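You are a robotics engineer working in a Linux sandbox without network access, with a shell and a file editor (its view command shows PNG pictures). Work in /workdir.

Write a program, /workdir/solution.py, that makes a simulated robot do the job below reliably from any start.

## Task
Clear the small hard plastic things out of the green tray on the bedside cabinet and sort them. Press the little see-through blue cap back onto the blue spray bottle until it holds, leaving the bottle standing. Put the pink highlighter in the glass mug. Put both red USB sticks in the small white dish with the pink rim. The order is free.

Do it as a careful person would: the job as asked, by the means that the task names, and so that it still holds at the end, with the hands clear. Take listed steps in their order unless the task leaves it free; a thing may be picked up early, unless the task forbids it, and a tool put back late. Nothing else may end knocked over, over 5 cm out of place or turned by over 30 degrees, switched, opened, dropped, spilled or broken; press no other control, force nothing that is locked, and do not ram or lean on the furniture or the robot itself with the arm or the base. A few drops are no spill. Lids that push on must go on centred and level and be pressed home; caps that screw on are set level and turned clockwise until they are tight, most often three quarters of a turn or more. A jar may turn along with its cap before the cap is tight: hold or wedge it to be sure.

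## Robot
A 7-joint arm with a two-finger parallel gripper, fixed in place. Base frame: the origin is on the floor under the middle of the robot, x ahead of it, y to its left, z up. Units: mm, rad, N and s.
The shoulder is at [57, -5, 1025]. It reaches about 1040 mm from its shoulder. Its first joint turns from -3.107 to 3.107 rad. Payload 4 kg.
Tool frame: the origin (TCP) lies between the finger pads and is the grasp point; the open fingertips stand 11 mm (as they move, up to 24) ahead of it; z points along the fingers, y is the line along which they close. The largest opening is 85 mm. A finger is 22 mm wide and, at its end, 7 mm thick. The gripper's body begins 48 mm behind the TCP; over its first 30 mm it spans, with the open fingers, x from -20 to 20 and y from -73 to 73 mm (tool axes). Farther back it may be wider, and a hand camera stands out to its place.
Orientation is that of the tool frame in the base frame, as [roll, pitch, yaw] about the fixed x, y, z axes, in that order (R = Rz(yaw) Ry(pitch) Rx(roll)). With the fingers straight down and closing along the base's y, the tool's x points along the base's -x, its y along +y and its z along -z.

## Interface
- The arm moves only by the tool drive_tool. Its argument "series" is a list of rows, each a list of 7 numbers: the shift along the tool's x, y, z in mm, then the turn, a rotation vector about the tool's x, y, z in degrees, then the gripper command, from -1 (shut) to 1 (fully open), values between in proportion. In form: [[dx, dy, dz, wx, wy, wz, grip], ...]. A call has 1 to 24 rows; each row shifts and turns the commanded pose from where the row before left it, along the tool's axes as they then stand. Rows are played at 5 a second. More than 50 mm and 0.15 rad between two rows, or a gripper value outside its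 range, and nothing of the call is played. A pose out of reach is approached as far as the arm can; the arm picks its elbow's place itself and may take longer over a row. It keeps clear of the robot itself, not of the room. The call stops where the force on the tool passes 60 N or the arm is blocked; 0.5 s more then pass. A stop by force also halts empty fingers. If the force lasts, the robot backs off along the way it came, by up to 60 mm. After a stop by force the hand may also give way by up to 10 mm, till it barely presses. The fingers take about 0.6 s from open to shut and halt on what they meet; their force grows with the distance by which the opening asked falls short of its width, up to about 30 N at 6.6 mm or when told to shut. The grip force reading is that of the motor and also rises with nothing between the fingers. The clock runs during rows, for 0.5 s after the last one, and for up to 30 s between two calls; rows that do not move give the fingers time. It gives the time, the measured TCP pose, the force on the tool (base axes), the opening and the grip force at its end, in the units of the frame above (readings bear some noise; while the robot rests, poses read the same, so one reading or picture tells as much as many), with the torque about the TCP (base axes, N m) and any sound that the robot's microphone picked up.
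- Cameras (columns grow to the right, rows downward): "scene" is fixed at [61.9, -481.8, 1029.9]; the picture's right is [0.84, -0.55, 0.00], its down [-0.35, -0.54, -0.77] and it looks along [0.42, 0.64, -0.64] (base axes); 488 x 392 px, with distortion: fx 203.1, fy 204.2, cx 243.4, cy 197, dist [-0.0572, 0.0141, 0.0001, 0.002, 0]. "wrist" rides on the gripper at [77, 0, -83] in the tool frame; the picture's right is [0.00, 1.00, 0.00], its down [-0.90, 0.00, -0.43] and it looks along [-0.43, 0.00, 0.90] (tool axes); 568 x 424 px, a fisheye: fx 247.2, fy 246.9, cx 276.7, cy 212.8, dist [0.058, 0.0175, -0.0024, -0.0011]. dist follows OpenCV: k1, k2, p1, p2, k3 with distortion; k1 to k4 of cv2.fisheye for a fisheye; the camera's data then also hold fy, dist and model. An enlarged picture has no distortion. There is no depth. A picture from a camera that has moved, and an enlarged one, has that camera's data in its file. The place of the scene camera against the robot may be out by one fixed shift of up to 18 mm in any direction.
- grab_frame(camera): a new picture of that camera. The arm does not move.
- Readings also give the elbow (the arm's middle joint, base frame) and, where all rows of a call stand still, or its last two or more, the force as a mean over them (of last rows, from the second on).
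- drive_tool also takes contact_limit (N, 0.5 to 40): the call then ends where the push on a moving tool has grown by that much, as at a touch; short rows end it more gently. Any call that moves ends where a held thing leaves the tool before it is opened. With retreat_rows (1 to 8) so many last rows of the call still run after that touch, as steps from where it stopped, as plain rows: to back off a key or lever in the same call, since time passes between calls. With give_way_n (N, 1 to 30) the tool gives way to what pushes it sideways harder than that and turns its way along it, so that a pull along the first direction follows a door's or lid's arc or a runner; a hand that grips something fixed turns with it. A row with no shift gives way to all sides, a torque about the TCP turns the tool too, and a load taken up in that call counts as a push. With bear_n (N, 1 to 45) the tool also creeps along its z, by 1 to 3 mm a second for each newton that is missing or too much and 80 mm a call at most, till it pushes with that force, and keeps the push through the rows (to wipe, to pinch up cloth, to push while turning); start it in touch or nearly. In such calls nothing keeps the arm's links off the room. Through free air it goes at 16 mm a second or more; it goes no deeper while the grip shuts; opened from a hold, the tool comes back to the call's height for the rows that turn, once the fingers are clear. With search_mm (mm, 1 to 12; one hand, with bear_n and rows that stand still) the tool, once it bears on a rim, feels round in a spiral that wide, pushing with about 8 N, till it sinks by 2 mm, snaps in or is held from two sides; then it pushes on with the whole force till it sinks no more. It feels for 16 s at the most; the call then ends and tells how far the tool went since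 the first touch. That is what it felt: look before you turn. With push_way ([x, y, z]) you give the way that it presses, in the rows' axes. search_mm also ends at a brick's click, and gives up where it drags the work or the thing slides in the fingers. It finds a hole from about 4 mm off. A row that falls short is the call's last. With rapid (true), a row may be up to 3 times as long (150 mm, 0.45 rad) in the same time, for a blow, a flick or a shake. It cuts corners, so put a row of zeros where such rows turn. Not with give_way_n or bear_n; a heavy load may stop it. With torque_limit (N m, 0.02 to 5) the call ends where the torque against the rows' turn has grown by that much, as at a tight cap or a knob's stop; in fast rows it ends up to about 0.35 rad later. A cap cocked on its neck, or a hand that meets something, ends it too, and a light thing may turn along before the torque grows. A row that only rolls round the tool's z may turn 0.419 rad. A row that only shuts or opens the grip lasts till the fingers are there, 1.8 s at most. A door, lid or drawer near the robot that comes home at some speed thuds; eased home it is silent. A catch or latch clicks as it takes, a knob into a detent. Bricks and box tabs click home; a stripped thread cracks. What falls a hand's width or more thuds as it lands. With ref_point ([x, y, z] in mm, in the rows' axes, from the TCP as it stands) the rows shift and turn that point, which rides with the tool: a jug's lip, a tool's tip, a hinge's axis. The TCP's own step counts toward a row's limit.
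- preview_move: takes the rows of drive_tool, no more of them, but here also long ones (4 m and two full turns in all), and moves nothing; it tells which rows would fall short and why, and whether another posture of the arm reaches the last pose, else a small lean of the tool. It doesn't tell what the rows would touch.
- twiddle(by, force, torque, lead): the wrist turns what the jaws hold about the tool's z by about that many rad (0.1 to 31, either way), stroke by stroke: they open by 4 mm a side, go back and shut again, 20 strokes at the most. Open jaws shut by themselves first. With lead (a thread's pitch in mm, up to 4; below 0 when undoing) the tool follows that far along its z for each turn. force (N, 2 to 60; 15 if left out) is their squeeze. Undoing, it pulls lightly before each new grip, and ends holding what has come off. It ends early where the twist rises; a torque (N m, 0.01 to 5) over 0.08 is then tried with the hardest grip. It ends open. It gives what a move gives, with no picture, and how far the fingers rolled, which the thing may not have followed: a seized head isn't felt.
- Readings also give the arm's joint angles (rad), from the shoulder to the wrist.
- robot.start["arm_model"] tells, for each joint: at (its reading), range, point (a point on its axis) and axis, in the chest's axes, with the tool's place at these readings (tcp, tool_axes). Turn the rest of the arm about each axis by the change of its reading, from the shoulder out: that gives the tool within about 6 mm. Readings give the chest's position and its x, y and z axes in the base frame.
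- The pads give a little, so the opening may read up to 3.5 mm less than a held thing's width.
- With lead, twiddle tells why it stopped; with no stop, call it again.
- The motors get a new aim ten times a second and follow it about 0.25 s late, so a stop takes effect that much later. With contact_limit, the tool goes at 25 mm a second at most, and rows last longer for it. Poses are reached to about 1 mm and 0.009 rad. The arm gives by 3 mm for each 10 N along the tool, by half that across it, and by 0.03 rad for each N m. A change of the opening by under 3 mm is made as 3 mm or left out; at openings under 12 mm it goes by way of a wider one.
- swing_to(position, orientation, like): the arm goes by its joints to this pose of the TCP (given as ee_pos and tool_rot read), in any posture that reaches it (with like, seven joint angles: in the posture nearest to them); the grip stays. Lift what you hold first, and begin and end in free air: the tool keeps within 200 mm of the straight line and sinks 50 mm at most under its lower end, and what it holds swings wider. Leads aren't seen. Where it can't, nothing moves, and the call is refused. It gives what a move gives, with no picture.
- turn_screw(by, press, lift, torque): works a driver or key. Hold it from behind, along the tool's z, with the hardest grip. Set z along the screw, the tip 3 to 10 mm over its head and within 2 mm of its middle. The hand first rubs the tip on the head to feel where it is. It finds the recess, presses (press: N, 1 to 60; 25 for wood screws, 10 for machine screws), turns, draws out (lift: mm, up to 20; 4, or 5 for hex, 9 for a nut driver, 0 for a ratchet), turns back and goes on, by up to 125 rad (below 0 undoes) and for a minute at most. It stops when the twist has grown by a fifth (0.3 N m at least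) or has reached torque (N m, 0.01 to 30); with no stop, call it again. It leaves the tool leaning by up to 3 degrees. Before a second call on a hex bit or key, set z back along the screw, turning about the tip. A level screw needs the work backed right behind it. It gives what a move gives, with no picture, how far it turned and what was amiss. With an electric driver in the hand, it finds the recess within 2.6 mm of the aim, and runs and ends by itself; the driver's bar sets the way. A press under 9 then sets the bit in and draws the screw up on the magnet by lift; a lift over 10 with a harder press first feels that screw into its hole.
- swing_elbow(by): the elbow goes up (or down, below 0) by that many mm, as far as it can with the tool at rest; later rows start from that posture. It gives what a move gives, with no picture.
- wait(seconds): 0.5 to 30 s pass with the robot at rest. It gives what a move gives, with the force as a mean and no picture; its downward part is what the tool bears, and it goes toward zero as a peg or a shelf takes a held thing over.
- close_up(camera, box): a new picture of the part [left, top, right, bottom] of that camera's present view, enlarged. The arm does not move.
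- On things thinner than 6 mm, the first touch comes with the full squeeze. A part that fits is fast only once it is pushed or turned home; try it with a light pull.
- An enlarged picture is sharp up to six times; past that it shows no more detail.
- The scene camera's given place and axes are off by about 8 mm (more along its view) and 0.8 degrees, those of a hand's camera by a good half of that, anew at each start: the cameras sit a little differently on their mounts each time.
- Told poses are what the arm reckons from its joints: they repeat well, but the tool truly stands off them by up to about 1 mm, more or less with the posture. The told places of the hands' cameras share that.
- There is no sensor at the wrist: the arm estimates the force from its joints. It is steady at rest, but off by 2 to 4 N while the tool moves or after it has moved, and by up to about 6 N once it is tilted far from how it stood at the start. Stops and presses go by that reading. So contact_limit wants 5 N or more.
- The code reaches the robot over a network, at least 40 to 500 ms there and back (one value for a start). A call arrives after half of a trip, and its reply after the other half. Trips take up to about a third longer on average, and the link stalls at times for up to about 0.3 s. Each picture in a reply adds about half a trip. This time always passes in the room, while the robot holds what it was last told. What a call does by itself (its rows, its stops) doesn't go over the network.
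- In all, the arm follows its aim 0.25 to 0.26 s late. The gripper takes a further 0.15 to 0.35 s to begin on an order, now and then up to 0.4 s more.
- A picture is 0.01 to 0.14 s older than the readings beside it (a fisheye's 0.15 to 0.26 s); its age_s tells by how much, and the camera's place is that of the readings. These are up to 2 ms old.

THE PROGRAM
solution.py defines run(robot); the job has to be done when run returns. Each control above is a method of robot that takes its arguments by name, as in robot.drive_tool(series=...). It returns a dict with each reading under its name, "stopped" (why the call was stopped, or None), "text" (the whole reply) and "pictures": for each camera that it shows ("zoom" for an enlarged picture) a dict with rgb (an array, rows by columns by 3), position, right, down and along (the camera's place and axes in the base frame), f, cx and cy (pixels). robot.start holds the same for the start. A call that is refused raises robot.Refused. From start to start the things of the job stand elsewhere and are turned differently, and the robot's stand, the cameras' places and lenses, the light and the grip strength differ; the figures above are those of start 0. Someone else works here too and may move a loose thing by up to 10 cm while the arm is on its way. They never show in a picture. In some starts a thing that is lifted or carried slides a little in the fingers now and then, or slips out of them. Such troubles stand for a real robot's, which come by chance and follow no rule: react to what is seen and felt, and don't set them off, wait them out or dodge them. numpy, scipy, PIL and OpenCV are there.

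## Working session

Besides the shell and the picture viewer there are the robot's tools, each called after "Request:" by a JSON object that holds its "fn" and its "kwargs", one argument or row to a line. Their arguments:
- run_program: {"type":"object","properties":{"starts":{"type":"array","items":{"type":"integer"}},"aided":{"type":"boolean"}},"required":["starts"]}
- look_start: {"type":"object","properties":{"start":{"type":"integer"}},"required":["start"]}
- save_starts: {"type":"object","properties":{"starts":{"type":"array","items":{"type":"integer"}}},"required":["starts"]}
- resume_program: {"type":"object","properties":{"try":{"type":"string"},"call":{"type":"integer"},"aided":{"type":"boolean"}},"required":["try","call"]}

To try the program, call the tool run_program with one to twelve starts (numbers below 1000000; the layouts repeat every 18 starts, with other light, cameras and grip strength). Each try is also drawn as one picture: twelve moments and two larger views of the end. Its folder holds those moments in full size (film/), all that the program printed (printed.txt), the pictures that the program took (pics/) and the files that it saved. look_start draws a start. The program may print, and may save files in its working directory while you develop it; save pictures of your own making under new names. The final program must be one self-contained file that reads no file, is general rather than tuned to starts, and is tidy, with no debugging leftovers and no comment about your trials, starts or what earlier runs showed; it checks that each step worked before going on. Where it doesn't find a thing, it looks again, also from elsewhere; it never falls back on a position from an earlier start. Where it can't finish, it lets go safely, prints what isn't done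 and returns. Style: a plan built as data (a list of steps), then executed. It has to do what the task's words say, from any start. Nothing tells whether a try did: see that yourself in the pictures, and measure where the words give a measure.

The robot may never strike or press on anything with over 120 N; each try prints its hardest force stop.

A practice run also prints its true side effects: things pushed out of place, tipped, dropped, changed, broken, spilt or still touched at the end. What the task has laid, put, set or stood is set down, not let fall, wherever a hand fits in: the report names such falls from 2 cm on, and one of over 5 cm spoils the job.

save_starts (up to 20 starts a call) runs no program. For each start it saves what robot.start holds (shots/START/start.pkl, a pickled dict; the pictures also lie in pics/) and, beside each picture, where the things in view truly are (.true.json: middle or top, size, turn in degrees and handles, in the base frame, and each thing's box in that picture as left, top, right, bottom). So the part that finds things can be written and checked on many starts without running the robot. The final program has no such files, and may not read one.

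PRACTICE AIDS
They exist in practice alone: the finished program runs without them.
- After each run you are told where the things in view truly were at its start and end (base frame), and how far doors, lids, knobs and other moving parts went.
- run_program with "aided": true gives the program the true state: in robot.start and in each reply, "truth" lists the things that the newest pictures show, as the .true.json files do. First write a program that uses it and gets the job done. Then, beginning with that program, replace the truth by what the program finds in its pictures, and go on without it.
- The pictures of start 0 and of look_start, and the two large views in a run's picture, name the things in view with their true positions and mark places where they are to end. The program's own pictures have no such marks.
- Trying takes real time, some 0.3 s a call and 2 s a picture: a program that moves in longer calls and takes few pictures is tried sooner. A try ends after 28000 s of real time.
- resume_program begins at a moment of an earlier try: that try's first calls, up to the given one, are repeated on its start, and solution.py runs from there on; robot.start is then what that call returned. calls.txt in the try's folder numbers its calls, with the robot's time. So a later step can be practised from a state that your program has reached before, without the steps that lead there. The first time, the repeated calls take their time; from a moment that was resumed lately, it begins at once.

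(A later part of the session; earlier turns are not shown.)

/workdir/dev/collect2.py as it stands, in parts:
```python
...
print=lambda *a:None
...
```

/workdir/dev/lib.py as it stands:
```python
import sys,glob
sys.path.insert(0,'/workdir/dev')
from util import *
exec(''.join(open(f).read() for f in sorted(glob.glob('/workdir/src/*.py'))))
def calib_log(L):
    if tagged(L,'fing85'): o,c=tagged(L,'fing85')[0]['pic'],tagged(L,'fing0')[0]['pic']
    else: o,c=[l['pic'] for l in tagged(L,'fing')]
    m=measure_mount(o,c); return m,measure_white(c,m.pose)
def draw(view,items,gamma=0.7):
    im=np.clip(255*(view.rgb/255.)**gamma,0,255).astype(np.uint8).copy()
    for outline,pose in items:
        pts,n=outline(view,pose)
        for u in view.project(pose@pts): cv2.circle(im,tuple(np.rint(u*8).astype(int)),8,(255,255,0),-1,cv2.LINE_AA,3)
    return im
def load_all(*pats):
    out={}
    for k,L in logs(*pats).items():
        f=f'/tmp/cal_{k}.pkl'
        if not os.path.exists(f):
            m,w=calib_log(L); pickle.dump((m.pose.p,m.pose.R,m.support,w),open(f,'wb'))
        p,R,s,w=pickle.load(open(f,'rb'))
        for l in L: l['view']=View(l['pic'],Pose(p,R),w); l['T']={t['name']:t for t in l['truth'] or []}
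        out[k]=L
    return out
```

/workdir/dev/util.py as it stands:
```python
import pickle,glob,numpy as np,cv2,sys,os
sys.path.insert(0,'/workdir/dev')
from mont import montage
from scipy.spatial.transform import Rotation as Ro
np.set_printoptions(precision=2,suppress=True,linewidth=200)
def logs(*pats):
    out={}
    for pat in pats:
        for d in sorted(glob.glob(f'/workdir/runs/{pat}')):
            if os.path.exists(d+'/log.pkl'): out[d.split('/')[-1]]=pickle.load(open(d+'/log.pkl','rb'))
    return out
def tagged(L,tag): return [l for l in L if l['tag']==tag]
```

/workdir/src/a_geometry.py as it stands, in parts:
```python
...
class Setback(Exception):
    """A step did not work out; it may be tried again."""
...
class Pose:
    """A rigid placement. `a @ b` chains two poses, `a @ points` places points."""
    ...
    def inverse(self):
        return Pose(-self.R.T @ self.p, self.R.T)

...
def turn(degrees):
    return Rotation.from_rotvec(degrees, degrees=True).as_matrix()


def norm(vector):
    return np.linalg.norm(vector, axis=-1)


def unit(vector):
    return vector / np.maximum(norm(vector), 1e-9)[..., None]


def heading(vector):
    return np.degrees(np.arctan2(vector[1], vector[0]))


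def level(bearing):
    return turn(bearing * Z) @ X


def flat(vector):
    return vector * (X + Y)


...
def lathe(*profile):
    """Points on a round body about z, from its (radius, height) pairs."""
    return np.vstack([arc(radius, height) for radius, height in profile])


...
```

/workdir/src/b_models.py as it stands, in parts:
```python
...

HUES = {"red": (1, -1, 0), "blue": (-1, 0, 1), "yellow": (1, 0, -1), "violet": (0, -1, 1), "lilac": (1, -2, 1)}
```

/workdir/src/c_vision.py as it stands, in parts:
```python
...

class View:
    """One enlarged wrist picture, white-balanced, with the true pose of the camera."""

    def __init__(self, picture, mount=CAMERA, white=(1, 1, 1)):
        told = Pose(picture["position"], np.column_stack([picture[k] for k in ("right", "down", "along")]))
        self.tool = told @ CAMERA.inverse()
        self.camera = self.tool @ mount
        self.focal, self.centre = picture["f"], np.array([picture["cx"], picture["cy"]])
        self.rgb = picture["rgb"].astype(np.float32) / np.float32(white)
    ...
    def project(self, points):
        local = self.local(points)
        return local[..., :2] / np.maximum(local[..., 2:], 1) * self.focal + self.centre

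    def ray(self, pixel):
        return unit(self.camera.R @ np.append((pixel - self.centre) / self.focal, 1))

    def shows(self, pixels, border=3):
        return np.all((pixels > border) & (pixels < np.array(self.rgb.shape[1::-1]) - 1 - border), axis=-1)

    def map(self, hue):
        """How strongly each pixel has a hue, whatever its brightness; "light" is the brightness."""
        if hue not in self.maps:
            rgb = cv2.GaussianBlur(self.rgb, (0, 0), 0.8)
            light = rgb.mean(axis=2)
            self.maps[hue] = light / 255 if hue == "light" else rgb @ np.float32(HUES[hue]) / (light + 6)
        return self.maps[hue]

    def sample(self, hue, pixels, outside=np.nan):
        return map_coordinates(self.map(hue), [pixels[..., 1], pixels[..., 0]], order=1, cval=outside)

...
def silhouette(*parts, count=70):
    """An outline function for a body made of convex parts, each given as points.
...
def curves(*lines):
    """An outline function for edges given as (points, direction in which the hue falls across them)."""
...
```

View /tmp/a.png

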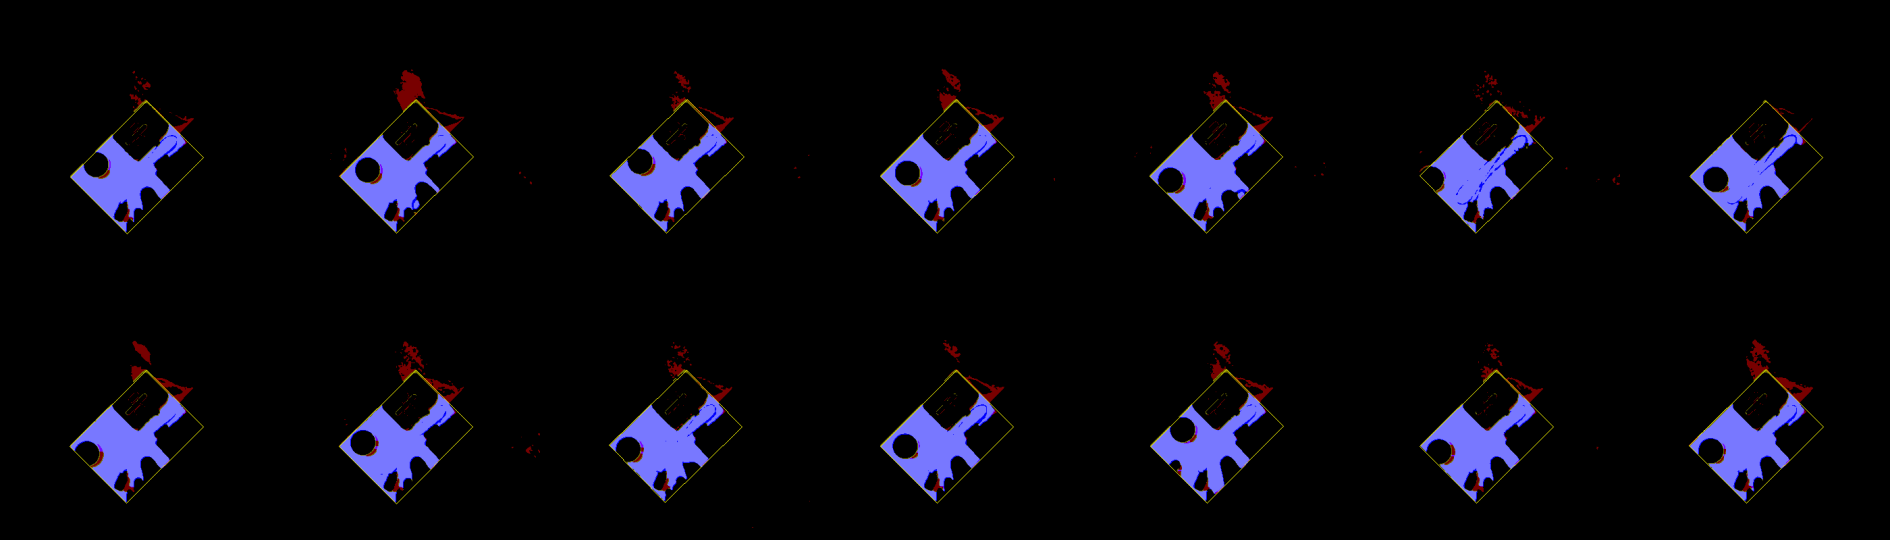

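```bash
cd /workdir; python3 - <<'E'
s=open('src/b_models.py').read()
s=s[:s.index('HUES =')]
s+='''TIP = 24.3          # how far the fingertips stand ahead of the TCP when they grip
FULLY_OPEN = 85


def hand_balls(opening):
    """The fingers, palm, camera and wrist as balls (x, y, z, radius) in the tool frame."""
    half = opening / 2
    finger = [(x, half + 3.4, z, 3.5) for x in (-7.5, 0, 7.5) for z in (TIP - 3.5, 14, 7, 0, -8)]
    finger += [(x, half + 9.5, z, 4.5) for x in (-3.5, 3.5) for z in (10, 3, -5, -13)]
    finger += [(0, half + 14, -24, 13), (0, half + 32, -36, 12), (8, half + 12, -42, 13),
               (-8, half + 12, -42, 13), (0, 50, -65, 22), (0, 20, -68, 22)]
    trunk = [(77, 0, -92, 24), (50, 0, -110, 26), (0, 0, -100, 40)] + [(0, 0, z, 48) for z in range(-310, -130, 40)]
    return np.vstack([finger, np.array(finger) * (1, -1, 1, 1), trunk])


'''
open('src/b_models.py','w').write(s)
s=open('src/c_vision.py').read()
s=s.replace('''class View:''','''HUES = {"red": (1, -1, 0), "blue": (-1, 0, 1), "yellow": (1, 0, -1), "violet": (0, -1, 1),
        "lilac": (1, -2, 1), "green": (-1, 2, -1)}


class View:''')
s=s.replace('''    def ray(self, pixel):''','''    def pixels(self):
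        return np.dstack(np.meshgrid(*map(np.arange, self.rgb.shape[1::-1]))).astype(float)

    def covers(self, points, margin=0):
        """Which pixels the hull of these points covers."""
        mask = np.zeros(self.rgb.shape[:2], np.uint8)
        hull = cv2.convexHull(np.clip(self.project(points), -5000, 5000).astype(np.int32))
        cv2.fillConvexPoly(mask, hull, 1)
        return cv2.dilate(mask, np.ones((2 * margin + 1,) * 2, np.uint8)) > 0

    def ray(self, pixel):''')
s=s.replace('''    def pixels(self):
        return np.dstack(np.meshgrid(*map(np.arange, self.rgb.shape[1::-1]))).astype(float)

''','')
open('src/c_vision.py','w').write(s)
E
cat > src/d_things.py <<'E'
# ---------------------------------------------------------------- the things

class Kind:
    """What a thing looks like (its hue and convex parts) and what room it takes (rods with a radius)."""

    def __init__(self, name, hue, contrast, parts, rods, slack):
        self.name, self.hue, self.contrast, self.slack = name, hue, contrast, slack
        self.points, self.outlines, self.rods = np.vstack(parts), [silhouette(*parts)], np.array(rods, float)
        self.middle = (self.points.min(axis=0) + self.points.max(axis=0)) / 2
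        self.radius = norm(self.points - self.middle).max()

    def fit(self, views, guess, reaches, slack=None):
        sights = list(product(views, self.outlines))
        return fit(sights, self.hue, self.contrast, guess, slack or self.slack, reaches)

    def best_fit(self, views, guesses, reaches, slack=None):
        return max((self.fit(views, guess, reaches, slack) for guess in guesses), key=lambda found: found.support)

    def balls(self):
        """The room it takes, as balls (x, y, z, radius)."""
        return np.vstack([np.linspace(rod[[0, 1, 2, 6]], rod[3:], 7) for rod in self.rods])


def chain(points, radius):
    return [(*start, *end, radius) for start, end in zip(points, points[1:])]


def rounded(length, width, corner, height):
    """A closed loop round a level rectangle with round corners."""
    loop = [arc(corner, height, 90 * k, 90 * k + 90, 4) + (x * (length / 2 - corner), y * (width / 2 - corner), 0)
            for k, (x, y) in enumerate(((1, 1), (-1, 1), (-1, -1), (1, -1)))]
    return np.vstack(loop + [loop[0][:1]])


def cap_arcs(view, pose):
    """Outline function: the part of the cap's rim that shows through it, and the edge of its top."""
    eye = pose.inverse() @ view.camera.p
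    near = heading(eye)
    inner = near + 180 * (eye[2] > 0)
    lines = [(arc(11.85, 0, inner - 65, inner + 65, 30), -arc(1, 0, inner - 65, inner + 65, 30))]
    if eye[2] > 50:
        lines.append((arc(9.55, 26.6, near - 75, near + 75, 20), -arc(1, 0, near - 75, near + 75, 20)))
    return curves(*lines)(view, pose)


# Lying things have their length along x and their origin in the middle (of the red part, for a stick,
# whose plug is toward +x). Round things have their axis along z and their origin at the foot.
COLLAR_TOP, STEP_TOP, BUTTON_TOP = 163, 167, 185
MUG_FLOOR, MUG_RIM, DISH_FLOOR, TRAY_FLOOR = 8, 88, 10, 4
STANDING = (6, 6, 2, 0, 0, 0)

PEN = Kind("highlighter", "red", 0.1,
           [lathe((8, -53.8), (8.6, 14), (8.6, 52), (7.7, 58), (5.8, 60.5)) @ turn(90 * Y).T],
           [(-53, 0, 0, 53, 0, 0, 8.7)], (6, 6, 5, 0, 8, 6))
STICK = Kind("USB stick", "red", 0.15,
             [np.vstack([rounded(44.1 - 2 * cut, 17.9 - 2 * cut, 3.7 - cut, side * height)
                         for cut, height in ((0, 1.8), (0.7, 3.6), (2.5, 4.3)) for side in (1, -1)])],
             [(-18, y, 0, 32, y, 0, 4.5) for y in (-4.5, 4.5)], (6, 6, 5, 4, 4, 8))
CAP = Kind("cap", "blue", 0.04, [lathe((11.7, 0), (11.1, 23.8), (9.85, 26.35))],
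           [(0, 0, 9, 0, 0, 17, 14)], (6, 6, 5, 0, 0, 0))
CAP.outlines.append(cap_arcs)
BOTTLE = Kind("spray bottle", "blue", 0.15,
              [lathe((20.2, 0), (20.2, 127), (11.3, 144.5)), lathe((13, 144.5), (13, 162.5), (12.45, COLLAR_TOP)),
               lathe((8.3, COLLAR_TOP), (8.3, STEP_TOP)),
               lathe((7.3, 172.1), (7.3, 183.8), (6.95, 184.65), (6.1, BUTTON_TOP))],
              [(0, 0, 15, 0, 0, 120, 21), (0, 0, 140, 0, 0, 178, 14)], STANDING)
MUG = Kind("mug", "yellow", 0.015, [lathe((31.5, 0), (35.5, 4), (38.7, MUG_RIM))],
           [rod for height in (12, 36, 60, 85) for rod in chain(arc(37, height, count=13), 3)], STANDING)
DISH = Kind("dish", "yellow", 0.03, [lathe((55.6, 22), (55.6, 23))],
            chain(arc(54, 21.5, count=17), 2.5) + chain(arc(43, 12, count=17), 2.5), STANDING)
TRAY = Kind("tray", "green", 0.05, [np.vstack([rounded(200, 140, 16, 24), rounded(190, 130, 14, 1)])],
            chain(rounded(196, 136, 14, 22.5), 2.5) + chain(rounded(192, 132, 14, 12), 3), (6, 6, 2, 0, 0, 4))

Thing = namedtuple("Thing", "kind pose")
FAR, NEAR = (8, 4, 2.5, 2), (6, 3, 1.5, 1, 0.8)          # edge searches in a survey and in a close look


def reddish(view):
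    return (view.map("red") > 0.25) & (view.map("violet") > -0.2) & (view.map("light") > 0.06)


def pink(view):
    return reddish(view) & (view.map("violet") > 0.1 * view.map("red"))


def red(view):
    return reddish(view) & ~pink(view) & (view.map("red") > 0.45)


def blue(view):
    return (view.map("blue") > 0.22) & (view.map("light") > 0.08)


def tidy(mask, drop, bridge=1):
    """The mask without specks up to `drop` wide and with gaps up to `bridge` wide closed."""
    mask = cv2.morphologyEx(mask.astype(np.uint8), cv2.MORPH_OPEN, np.ones((drop, drop), np.uint8))
    return cv2.morphologyEx(mask, cv2.MORPH_CLOSE, np.ones((bridge, bridge), np.uint8))


def triangulate(views, masks):
    """The point in space on which the masks are centred, or None."""
    if min(mask.sum() for mask in masks) < 25:
        return None
    rays = [view.ray(np.argwhere(mask).mean(axis=0)[::-1]) for view, mask in zip(views, masks)]
    across = [np.eye(3) - np.outer(ray, ray) for ray in rays]
    point = np.linalg.lstsq(sum(across), sum(a @ view.camera.p for a, view in zip(across, views)), rcond=None)[0]
    return point if max(norm(a @ (point - view.camera.p)) for a, view in zip(across, views)) < 12 else None


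Patch = namedtuple("Patch", "pose length width area")


class Grid:
    """Evenly spaced spots on a level plane, onto which pictures are laid."""

    def __init__(self, pose, length, width, spacing):
        x, y = np.meshgrid(np.arange(-length / 2, length / 2, spacing), np.arange(-width / 2, width / 2, spacing))
        self.spots, self.spacing = pose @ np.dstack([x, y, 0 * x]), spacing

    def lay(self, view, mask):
        pixels = view.project(self.spots)
        return map_coordinates(mask.astype(np.float32), [pixels[..., 1], pixels[..., 0]], order=1) > 0.5

    def patches(self, mask, smallest):
        """The rectangles round the mask's connected patches, the largest first."""
        count, labels, stats, _ = cv2.connectedComponentsWithStats(mask)
        found = []
        for label in range(1, count):
            area = stats[label, cv2.CC_STAT_AREA] * self.spacing ** 2
            if area > smallest:
                spots = self.spots[labels == label]
                middle, (length, width), angle = cv2.minAreaRect(spots[:, :2].astype(np.float32))
                pose = Pose((*middle, spots[0, 2]), turn((angle + 90 * (width > length)) * Z))
                found.append(Patch(pose, max(length, width), min(length, width), area))
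        return sorted(found, key=lambda patch: -patch.area)


def find_round(kind, views, spots):
    """Try the outline of an upright round thing on all spots, and measure it on the best one."""
    heights, radii = kind.points[:, 2], norm(kind.points[:, :2])
    widest = radii > 0.85 * radii.max()
    low, high = heights[widest].min(), heights[widest].max()
    foot, rim = radii[heights == low].max(), radii[heights == high].max()
    sides = [np.linspace((0, side * foot, low), (0, side * rim, high), 8) for side in (1, -1) if high - low > 20]
    edge = np.vstack([arc(foot, low, -80, 80, 9), arc(rim, high, 100, 260, 9)] + sides)
    score = np.zeros(len(spots))
    for view in views:
        ahead = unit(flat(view.camera.p - spots))[:, None]
        outward = edge[:, :1] * ahead + edge[:, 1:2] * np.cross(Z, ahead)
        inside, outside = (view.sample(kind.hue, view.project(spots[:, None] + edge * Z + outward + gap * unit(outward)))
                           for gap in (-5, 5))
        score += np.clip(np.nan_to_num(inside - outside) / (3 * kind.contrast), -1, 1).mean(axis=1) / len(views)
    found = kind.fit(views, Pose(spots[score.argmax()]), FAR)
    return Thing(kind, found.pose) if score.max() > 0.4 and found.support > 0.45 else None


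def with_plug_ahead(pose, views):
    """A stick's pose, turned so that its x axis points to the end beyond which the plug shows."""
    def stands_out(candidate):
        def tone(y):
            spots = candidate @ np.array(list(product((26, 29, 32), (y - 3, y, y + 3), [0])))
            return np.array([np.nanmean(view.sample(hue, view.project(spots), 0))
                             for view in views for hue in ("light", "lilac", "yellow")])
        return min(norm(tone(0) - tone(13)), norm(tone(0) - tone(-13)))
    return max((pose, pose @ Pose(axes=turn(180 * Z))), key=stands_out)


def lies(thing):
    """The ways in which a loose thing may lie that look much alike from afar."""
    kind, pose = thing
    if kind is PEN:
        return [pose @ Pose(axes=turn(flip * Z) @ turn(slope * Y)) for flip in (0, 180) for slope in (0, -10, 10)]
    if kind is STICK:
        return [pose @ Pose((0, 0, 0), turn(slope * Y) @ turn(roll * X)) for roll in (0, 90) for slope in (0, -20, 20)]
    ways = [np.eye(3), turn(180 * X)] + [turn(yaw * Z) @ turn(90 * Y) for yaw in range(0, 360, 30)]
    return [Pose(pose @ kind.middle - way @ kind.middle, way) for way in ways]


def measure(thing, views):
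    """The thing as close views show it, or None if it isn't there in all of them."""
    kind, pose = thing
    if kind in (PEN, STICK, CAP):
        slacks = {True: kind.slack, False: (6, 6, 6, 8, 8, 0)}
        found = max((kind.fit(views, guess, NEAR, slacks[kind is not CAP or abs(guess.R[2, 2]) > 0.7])
                     for guess in lies(thing)), key=lambda one: one.support)
    else:
        found = kind.fit(views, pose, NEAR if kind is BOTTLE else FAR)
    if min(kind.fit([view], found.pose, (1.5,), (0,) * 6).support for view in views) < 0.3:
        return None
    return Thing(kind, with_plug_ahead(found.pose, views) if kind is STICK else found.pose)


E
cat > src/e_scene.py <<'E'
# ---------------------------------------------------------------- the scene

class Scene:
    """The cabinet's top and what was last seen on it. The top's y axis points to the wall."""

    def __init__(self, top, length, width):
        self.top, self.length, self.width = top, length, width
        self.things = []
        self.pen_in_mug, self.sticks_in_dish, self.cap_on_bottle = False, 0, False

    @classmethod
    def around(cls, spot, views):
        """Find the lilac top on which this spot lies. The wall is behind its farther long side."""
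        grid = Grid(Pose(spot), 1200, 1200, 3)
        seen = np.zeros(grid.spots.shape[:2], bool)
        for view in views:
            lilac = (view.map("lilac") > 0.07) & (view.map("blue") < 0.22) & (view.map("red") < 0.15)
            if lilac.any():
                seen |= grid.lay(view, lilac & (view.map("light") > 0.6 * np.percentile(view.map("light")[lilac], 80)))
        patches = grid.patches(tidy(seen, 3, 5), 30000)
        if not patches:
            return None
        top, length, width, _ = patches[0]
        return cls(top if top.R[:, 1] @ top.p > 0 else top @ Pose(axes=turn(180 * Z)), length, width)

    @property
    def front(self):
        """The heading that leads away from the wall."""
        return heading(-self.top.R[:, 1])

    def grid(self, height, margin, spacing):
        return Grid(self.top + height * Z, self.length + 2 * margin, self.width + 2 * margin, spacing)

    def all(self, kind):
        return [thing for thing in self.things if thing.kind is kind]

    def one(self, kind):
        if not self.all(kind):
            raise Setback(f"the {kind.name} is not to be seen")
        return self.all(kind)[0]

    def loose(self, kind):
        """The things of this kind that have yet to be put away."""
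        return [thing for thing in self.all(kind) if kind is not STICK or not self.in_dish(thing.pose.p)]

    def in_dish(self, point):
        return any(norm(flat(point - dish.pose.p)) < 45 for dish in self.all(DISH))

    def replace(self, old, new=None):
        self.things = [thing for thing in self.things if thing is not old] + [new] * (new is not None)

    def find_standing(self, kind, views):
        spots = self.grid(0, 0, 4).spots.reshape(-1, 3)
        for other in self.things:
            if kind is MUG and other.kind in (DISH, BOTTLE):
                spots = spots[norm(flat(spots - other.pose.p)) > 50]
        return find_round(kind, views, spots)

    def find_tray(self, views):
        grid = self.grid(12, -5, 2)
        green = np.all([grid.lay(view, view.map("green") > 0.06) for view in views], axis=0)
        for patch in grid.patches(tidy(green, 3, 9), 9000)[:2]:
            found = TRAY.fit(views, patch.pose + -12 * Z, (14,) + FAR)
            if found.support > 0.4:
                return Thing(TRAY, found.pose)
        return None

    def read(self, views):
        """Take stock of everything from pictures of the whole top."""
        self.things = []
        for kind in (BOTTLE, DISH, MUG, TRAY):
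            self.replace(None, self.find_tray(views) if kind is TRAY else self.find_standing(kind, views))
        if self.things:
            self.top.p[2] = np.median([thing.pose.p[2] for thing in self.things])
        self.pen_in_mug = any(self.holds_pen(mug, views) for mug in self.all(MUG))
        grid, counts = self.grid(12, 25, 1), []
        for view in views:
            shown = np.ones(view.rgb.shape[:2], bool)
            for bottle in self.all(BOTTLE):
                shown &= ~view.covers(bottle.pose @ lathe((24, 0), (24, 130), (15, 197)), 2)
            sticks = grid.patches(tidy(grid.lay(view, red(view) & shown), 3, 5), 180)
            counts.append(sum(max(1, np.ceil(patch.area / 850 - 0.3)) for patch in sticks if self.in_dish(patch.pose.p)))
            pens = grid.patches(tidy(grid.lay(view, pink(view) & shown), 5, 11), 700)
            caps = grid.patches(tidy(grid.lay(view, blue(view) & shown), 7, 5), 220)
            for kind, patches in ((STICK, sticks), (PEN, pens[:0 if self.pen_in_mug else 1]), (CAP, caps)):
                for patch in patches:
                    self.note(kind, patch, views)
        self.sticks_in_dish = max(counts)

    def note(self, kind, patch, views):
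        """Add a loose thing where a patch of its colour was seen, if its outline is there too."""
        if patch.length > 5 * kind.radius or any(norm(flat(known.pose @ kind.middle - patch.pose.p)) < 14
                                                 for known in self.all(kind)):
            return
        guess = patch.pose + {PEN: 0, STICK: -4, CAP: -8}[kind] * Z
        for shown_in in [views] + [[view] for view in views]:
            found = fit([(view, kind.outlines[0]) for view in shown_in], kind.hue, kind.contrast, guess,
                        kind.slack, FAR + (3,))
            if found.support > 0.6:
                return self.replace(None, Thing(kind, found.pose))

    @staticmethod
    def holds_pen(mug, views):
        room = mug.pose @ lathe((36, 0), (40, MUG_RIM), (65, 135))
        middle = triangulate(views, [tidy(pink(view), 2) & view.covers(room) for view in views])
        return middle is not None and norm(flat(middle - mug.pose.p)) < 45 and 35 < middle[2] - mug.pose.p[2] < 115

    def clearance(self, balls, poses, ignoring=None):
        """The least gap between these balls, at any of these tool poses, and what is known to be there."""
        centres = np.vstack([pose @ balls[:, :3] for pose in poses])
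        radii = np.tile(balls[:, 3], len(poses))
        local = self.top.inverse() @ centres
        far_side = np.sign(self.top.R[:, 0] @ self.top.p)
        gaps = [self.width / 2 - local[:, 1], self.length / 2 + 35 - far_side * local[:, 0],
                np.where(radii > 10, local[:, 2] - 5, np.inf)]
        for thing in self.things:
            if thing is not ignoring:
                rods = thing.kind.rods
                if thing.kind is MUG and self.pen_in_mug:
                    rods = np.vstack([rods, chain(arc(42, 112, count=13), 12)])
                start, along = thing.pose @ rods[:, :3], (rods[:, 3:6] - rods[:, :3]) @ thing.pose.R.T
                offsets = centres[:, None] - start
                share = np.clip(np.sum(offsets * along, axis=2) / np.sum(along ** 2, axis=1), 0, 1)
                gaps.append(np.min(norm(offsets - share[..., None] * along) - rods[:, 6], axis=1))
        return np.min(np.array(gaps) - radii)


E
cat > /tmp/t.py <<'E'
import sys; sys.path.insert(0,'dev')
from lib import *
import time
A=load_all('010_*','009_*')
np.set_printoptions(precision=1)
NM={'highlighter':'highlighter','USB stick':'usb stick','cap':'spray cap','spray bottle':'blue spray bottle','mug':'glass mug','dish':'trinket dish','tray':'small tray'}
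def terr(th,truth):
    ts=[t for t in truth if t['name']==NM[th.kind.name]]
    if not ts: return None
    c=th.pose@{'highlighter':(0,0,0),'USB stick':(0,0,0),'cap':(0,0,13),'spray bottle':(0,0,83.5),'mug':(0,0,44),'dish':(0,0,12),'tray':(0,0,12.5)}[th.kind.name]
    def tc(t): return np.array(t['centre'])-(19.5*level(t['yaw']) if th.kind is MUG else 7*level(t['yaw']) if th.kind is STICK else 0)
    return min((c-tc(t) for t in ts),key=norm)
for k,L in A.items():
    O=tagged(L,'over'); V=[l['view'] for l in O]; t0=time.time()
    K=[l['view'] for l in tagged(L,'look')]
    spot=triangulate(V,[tidy(reddish(v),2) for v in V])
    sc=Scene.around(spot-11*Z,V); sc.read(V)
    tr=O[0]['truth']+O[1]['truth']
    print(k,'spot z %.0f top %.1f front %.1f'%(spot[2],sc.top.p[2],sc.front),sc.pen_in_mug,sc.sticks_in_dish,*[f"{t.kind.name[:4]}{terr(t,tr)}" for t in sc.things],'%.1fs'%(time.time()-t0))
E
python3 /tmp/t.py 2>&1 | cut -c1-400
```

```text
010_start1 spot z 484 top 473.1 front -135.0 False 0 dish[0.6 1.8 0.2] mug[0.6 2.2 1.1] tray[0.3 3.  4.5] USB [1.9 0.8 0.8] USB [1.1 0.8 1.1] high[ 4.9 -3.   8.2] cap[ 2.2  0.9 -2.1] 1.6s
010_start10 spot z 484 top 472.4 front -135.0 False 0 dish[-0.5 -0.1 -0.3] mug[-0.2  0.2  0.4] tray[-0.9  0.9  3. ] USB [ 0.9 -0.8 -0.5] USB [ 1.1 -1.  -0.3] high[ 3.7 -4.2  8.8] cap[ 1.6 -0.8 -3.5] 1.4s
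010_start11 spot z 483 top 472.3 front -134.4 False 0 dish[1.9 0.9 0.3] mug[1.6 1.9 0.3] tray[1.2 1.6 4.1] USB [ 1.9 -0.4  0. ] USB [ 1.9 -0.6  0.4] high[ 5.8 -5.8  6.2] cap[ 3.  -0.6 -3.8] 1.2s
010_start12 spot z 484 top 472.9 front -135.0 False 0 dish[ 0.8 -0.2  0.9] mug[1.2 0.8 0.2] tray[0.9 0.6 3.9] USB [ 1.9 -1.4  0.5] USB [ 1.4 -1.6  0.1] high[ 4.6 -6.   8.6] cap[ 2.6 -2.5 -3.2] 1.1s
010_start17 spot z 485 top 472.1 front -135.0 False 0 dish[-1.9 -1.7  0.1] mug[-1.2 -1.5 -1.2] tray[-2.4  0.1  2.4] USB [-2.2 -1.7 -0.1] USB [-1.6 -1.4  0.3] high[ 2.2 -5.9  8.9] cap[-1.7 -1.  -2.2] 1.1s
010_start2 spot z 485 top 474.2 front -134.4 False 0 dish[-0.3  0.8  1.9] mug[-0.5  1.9  2.2] tray[-0.1  2.7  2.9] USB [-0.3  1.2  0.4] USB [0.2 1.3 0.6] high[ 5.  -4.7  6.2] cap[ 0.7  2.  -1.8] 1.2s
010_start3 spot z 486 top 472.6 front -135.0 False 0 dish[-0.6  0.1  0.3] mug[-1.   1.2  0.6] tray[-1.2  1.1  3.8] USB [-0.8 -0.   0.9] USB [-0.1  0.1  0.9] high[ 3.1 -4.6  8.6] cap[-0.1 -0.3 -0.9] 1.2s
010_start4 spot z 486 top 474.1 front -135.0 False 0 spra[ 5.9  6.6 -7.1] dish[0.1 0.3 3.5] mug[0.6 1.  0.6] tray[-0.6  1.9  4. ] USB [-0.3 -0.3  1.9] USB [0.3 0.3 1.9] high[ 3.3 -4.7  9.7] cap[-0.  -0.6 -0.9] 1.0s
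010_start5 spot z 486 top 473.8 front -135.0 False 0 dish[-1.4  0.7  1.8] mug[-2.   0.5  1.8] tray[-2.5  2.4  2.9] USB [-1.6  0.5  1.7] USB [-0.8  1.   1.6] high[ 1.5 -2.3 11.5] cap[-1.1  1.6 -1.2] 1.1s
010_start6 spot z 478 top 470.2 front -135.0 False 0 spra[ 1.1  3.7 -8.7] dish[-4.2 -1.7 -1.2] mug[-5.6 -1.8 -2.4] tray[-2.9 -1.5 -0.5] USB [-2.3 -3.1 -5.2] USB [-1.8 -3.8 -5.7] high[ 1.7 -7.5  1.2] cap[-0.5 -3.8 -8.9] 1.1s
010_start7 spot z 484 top 472.9 front -135.0 False 0 spra[ 3.3  4.9 -5.4] dish[0.3 0.4 0.2] mug[ 0.  -0.2  1.5] tray[-0.5  0.9  3.5] USB [ 1.2 -1.   0. ] USB [ 0.7 -1.   0. ] high[ 5.2 -6.1  6.7] cap[ 0.9 -0.6 -1.9] 1.0s
010_start9 spot z 486 top 474.1 front -135.0 False 0 spra[ 1.2 -3.6  5.9] dish[-0.3 -0.1  1. ] mug[0.2 0.4 0.1] tray[-0.9  0.6  3.6] USB [ 0.7 -0.8  1.4] USB [ 0.2 -1.1  1.2] high[ 3.3 -5.5 10.2] cap[ 0.8 -0.6 -1.8] 1.0s
009_start0 spot z 486 top 472.9 front -135.0 False 0 spra[ 3.7  5.7 -6. ] dish[ 0.1 -0.3  2.1] mug[ 0.1  1.3 -0.4] tray[-0.3  1.6  3.5] USB [1.7 0.5 1.5] USB [ 0.7 -0.   1.4] high[ 3.9 -4.5 10. ] cap[ 1.3  0.8 -1.5] 1.0s
009_start8 spot z 487 top 475.3 front -134.4 False 0 dish[ 0.2 -1.1  3.3] mug[-0.4  1.4 -0.6] tray[0.3 0.3 4.8] USB [-0.1 -0.6  2.3] USB [0.7 0.3 3.6] high[ 3.9 -6.7 11.4] cap[ 0.8 -0.4 -0.2] 1.1s
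```

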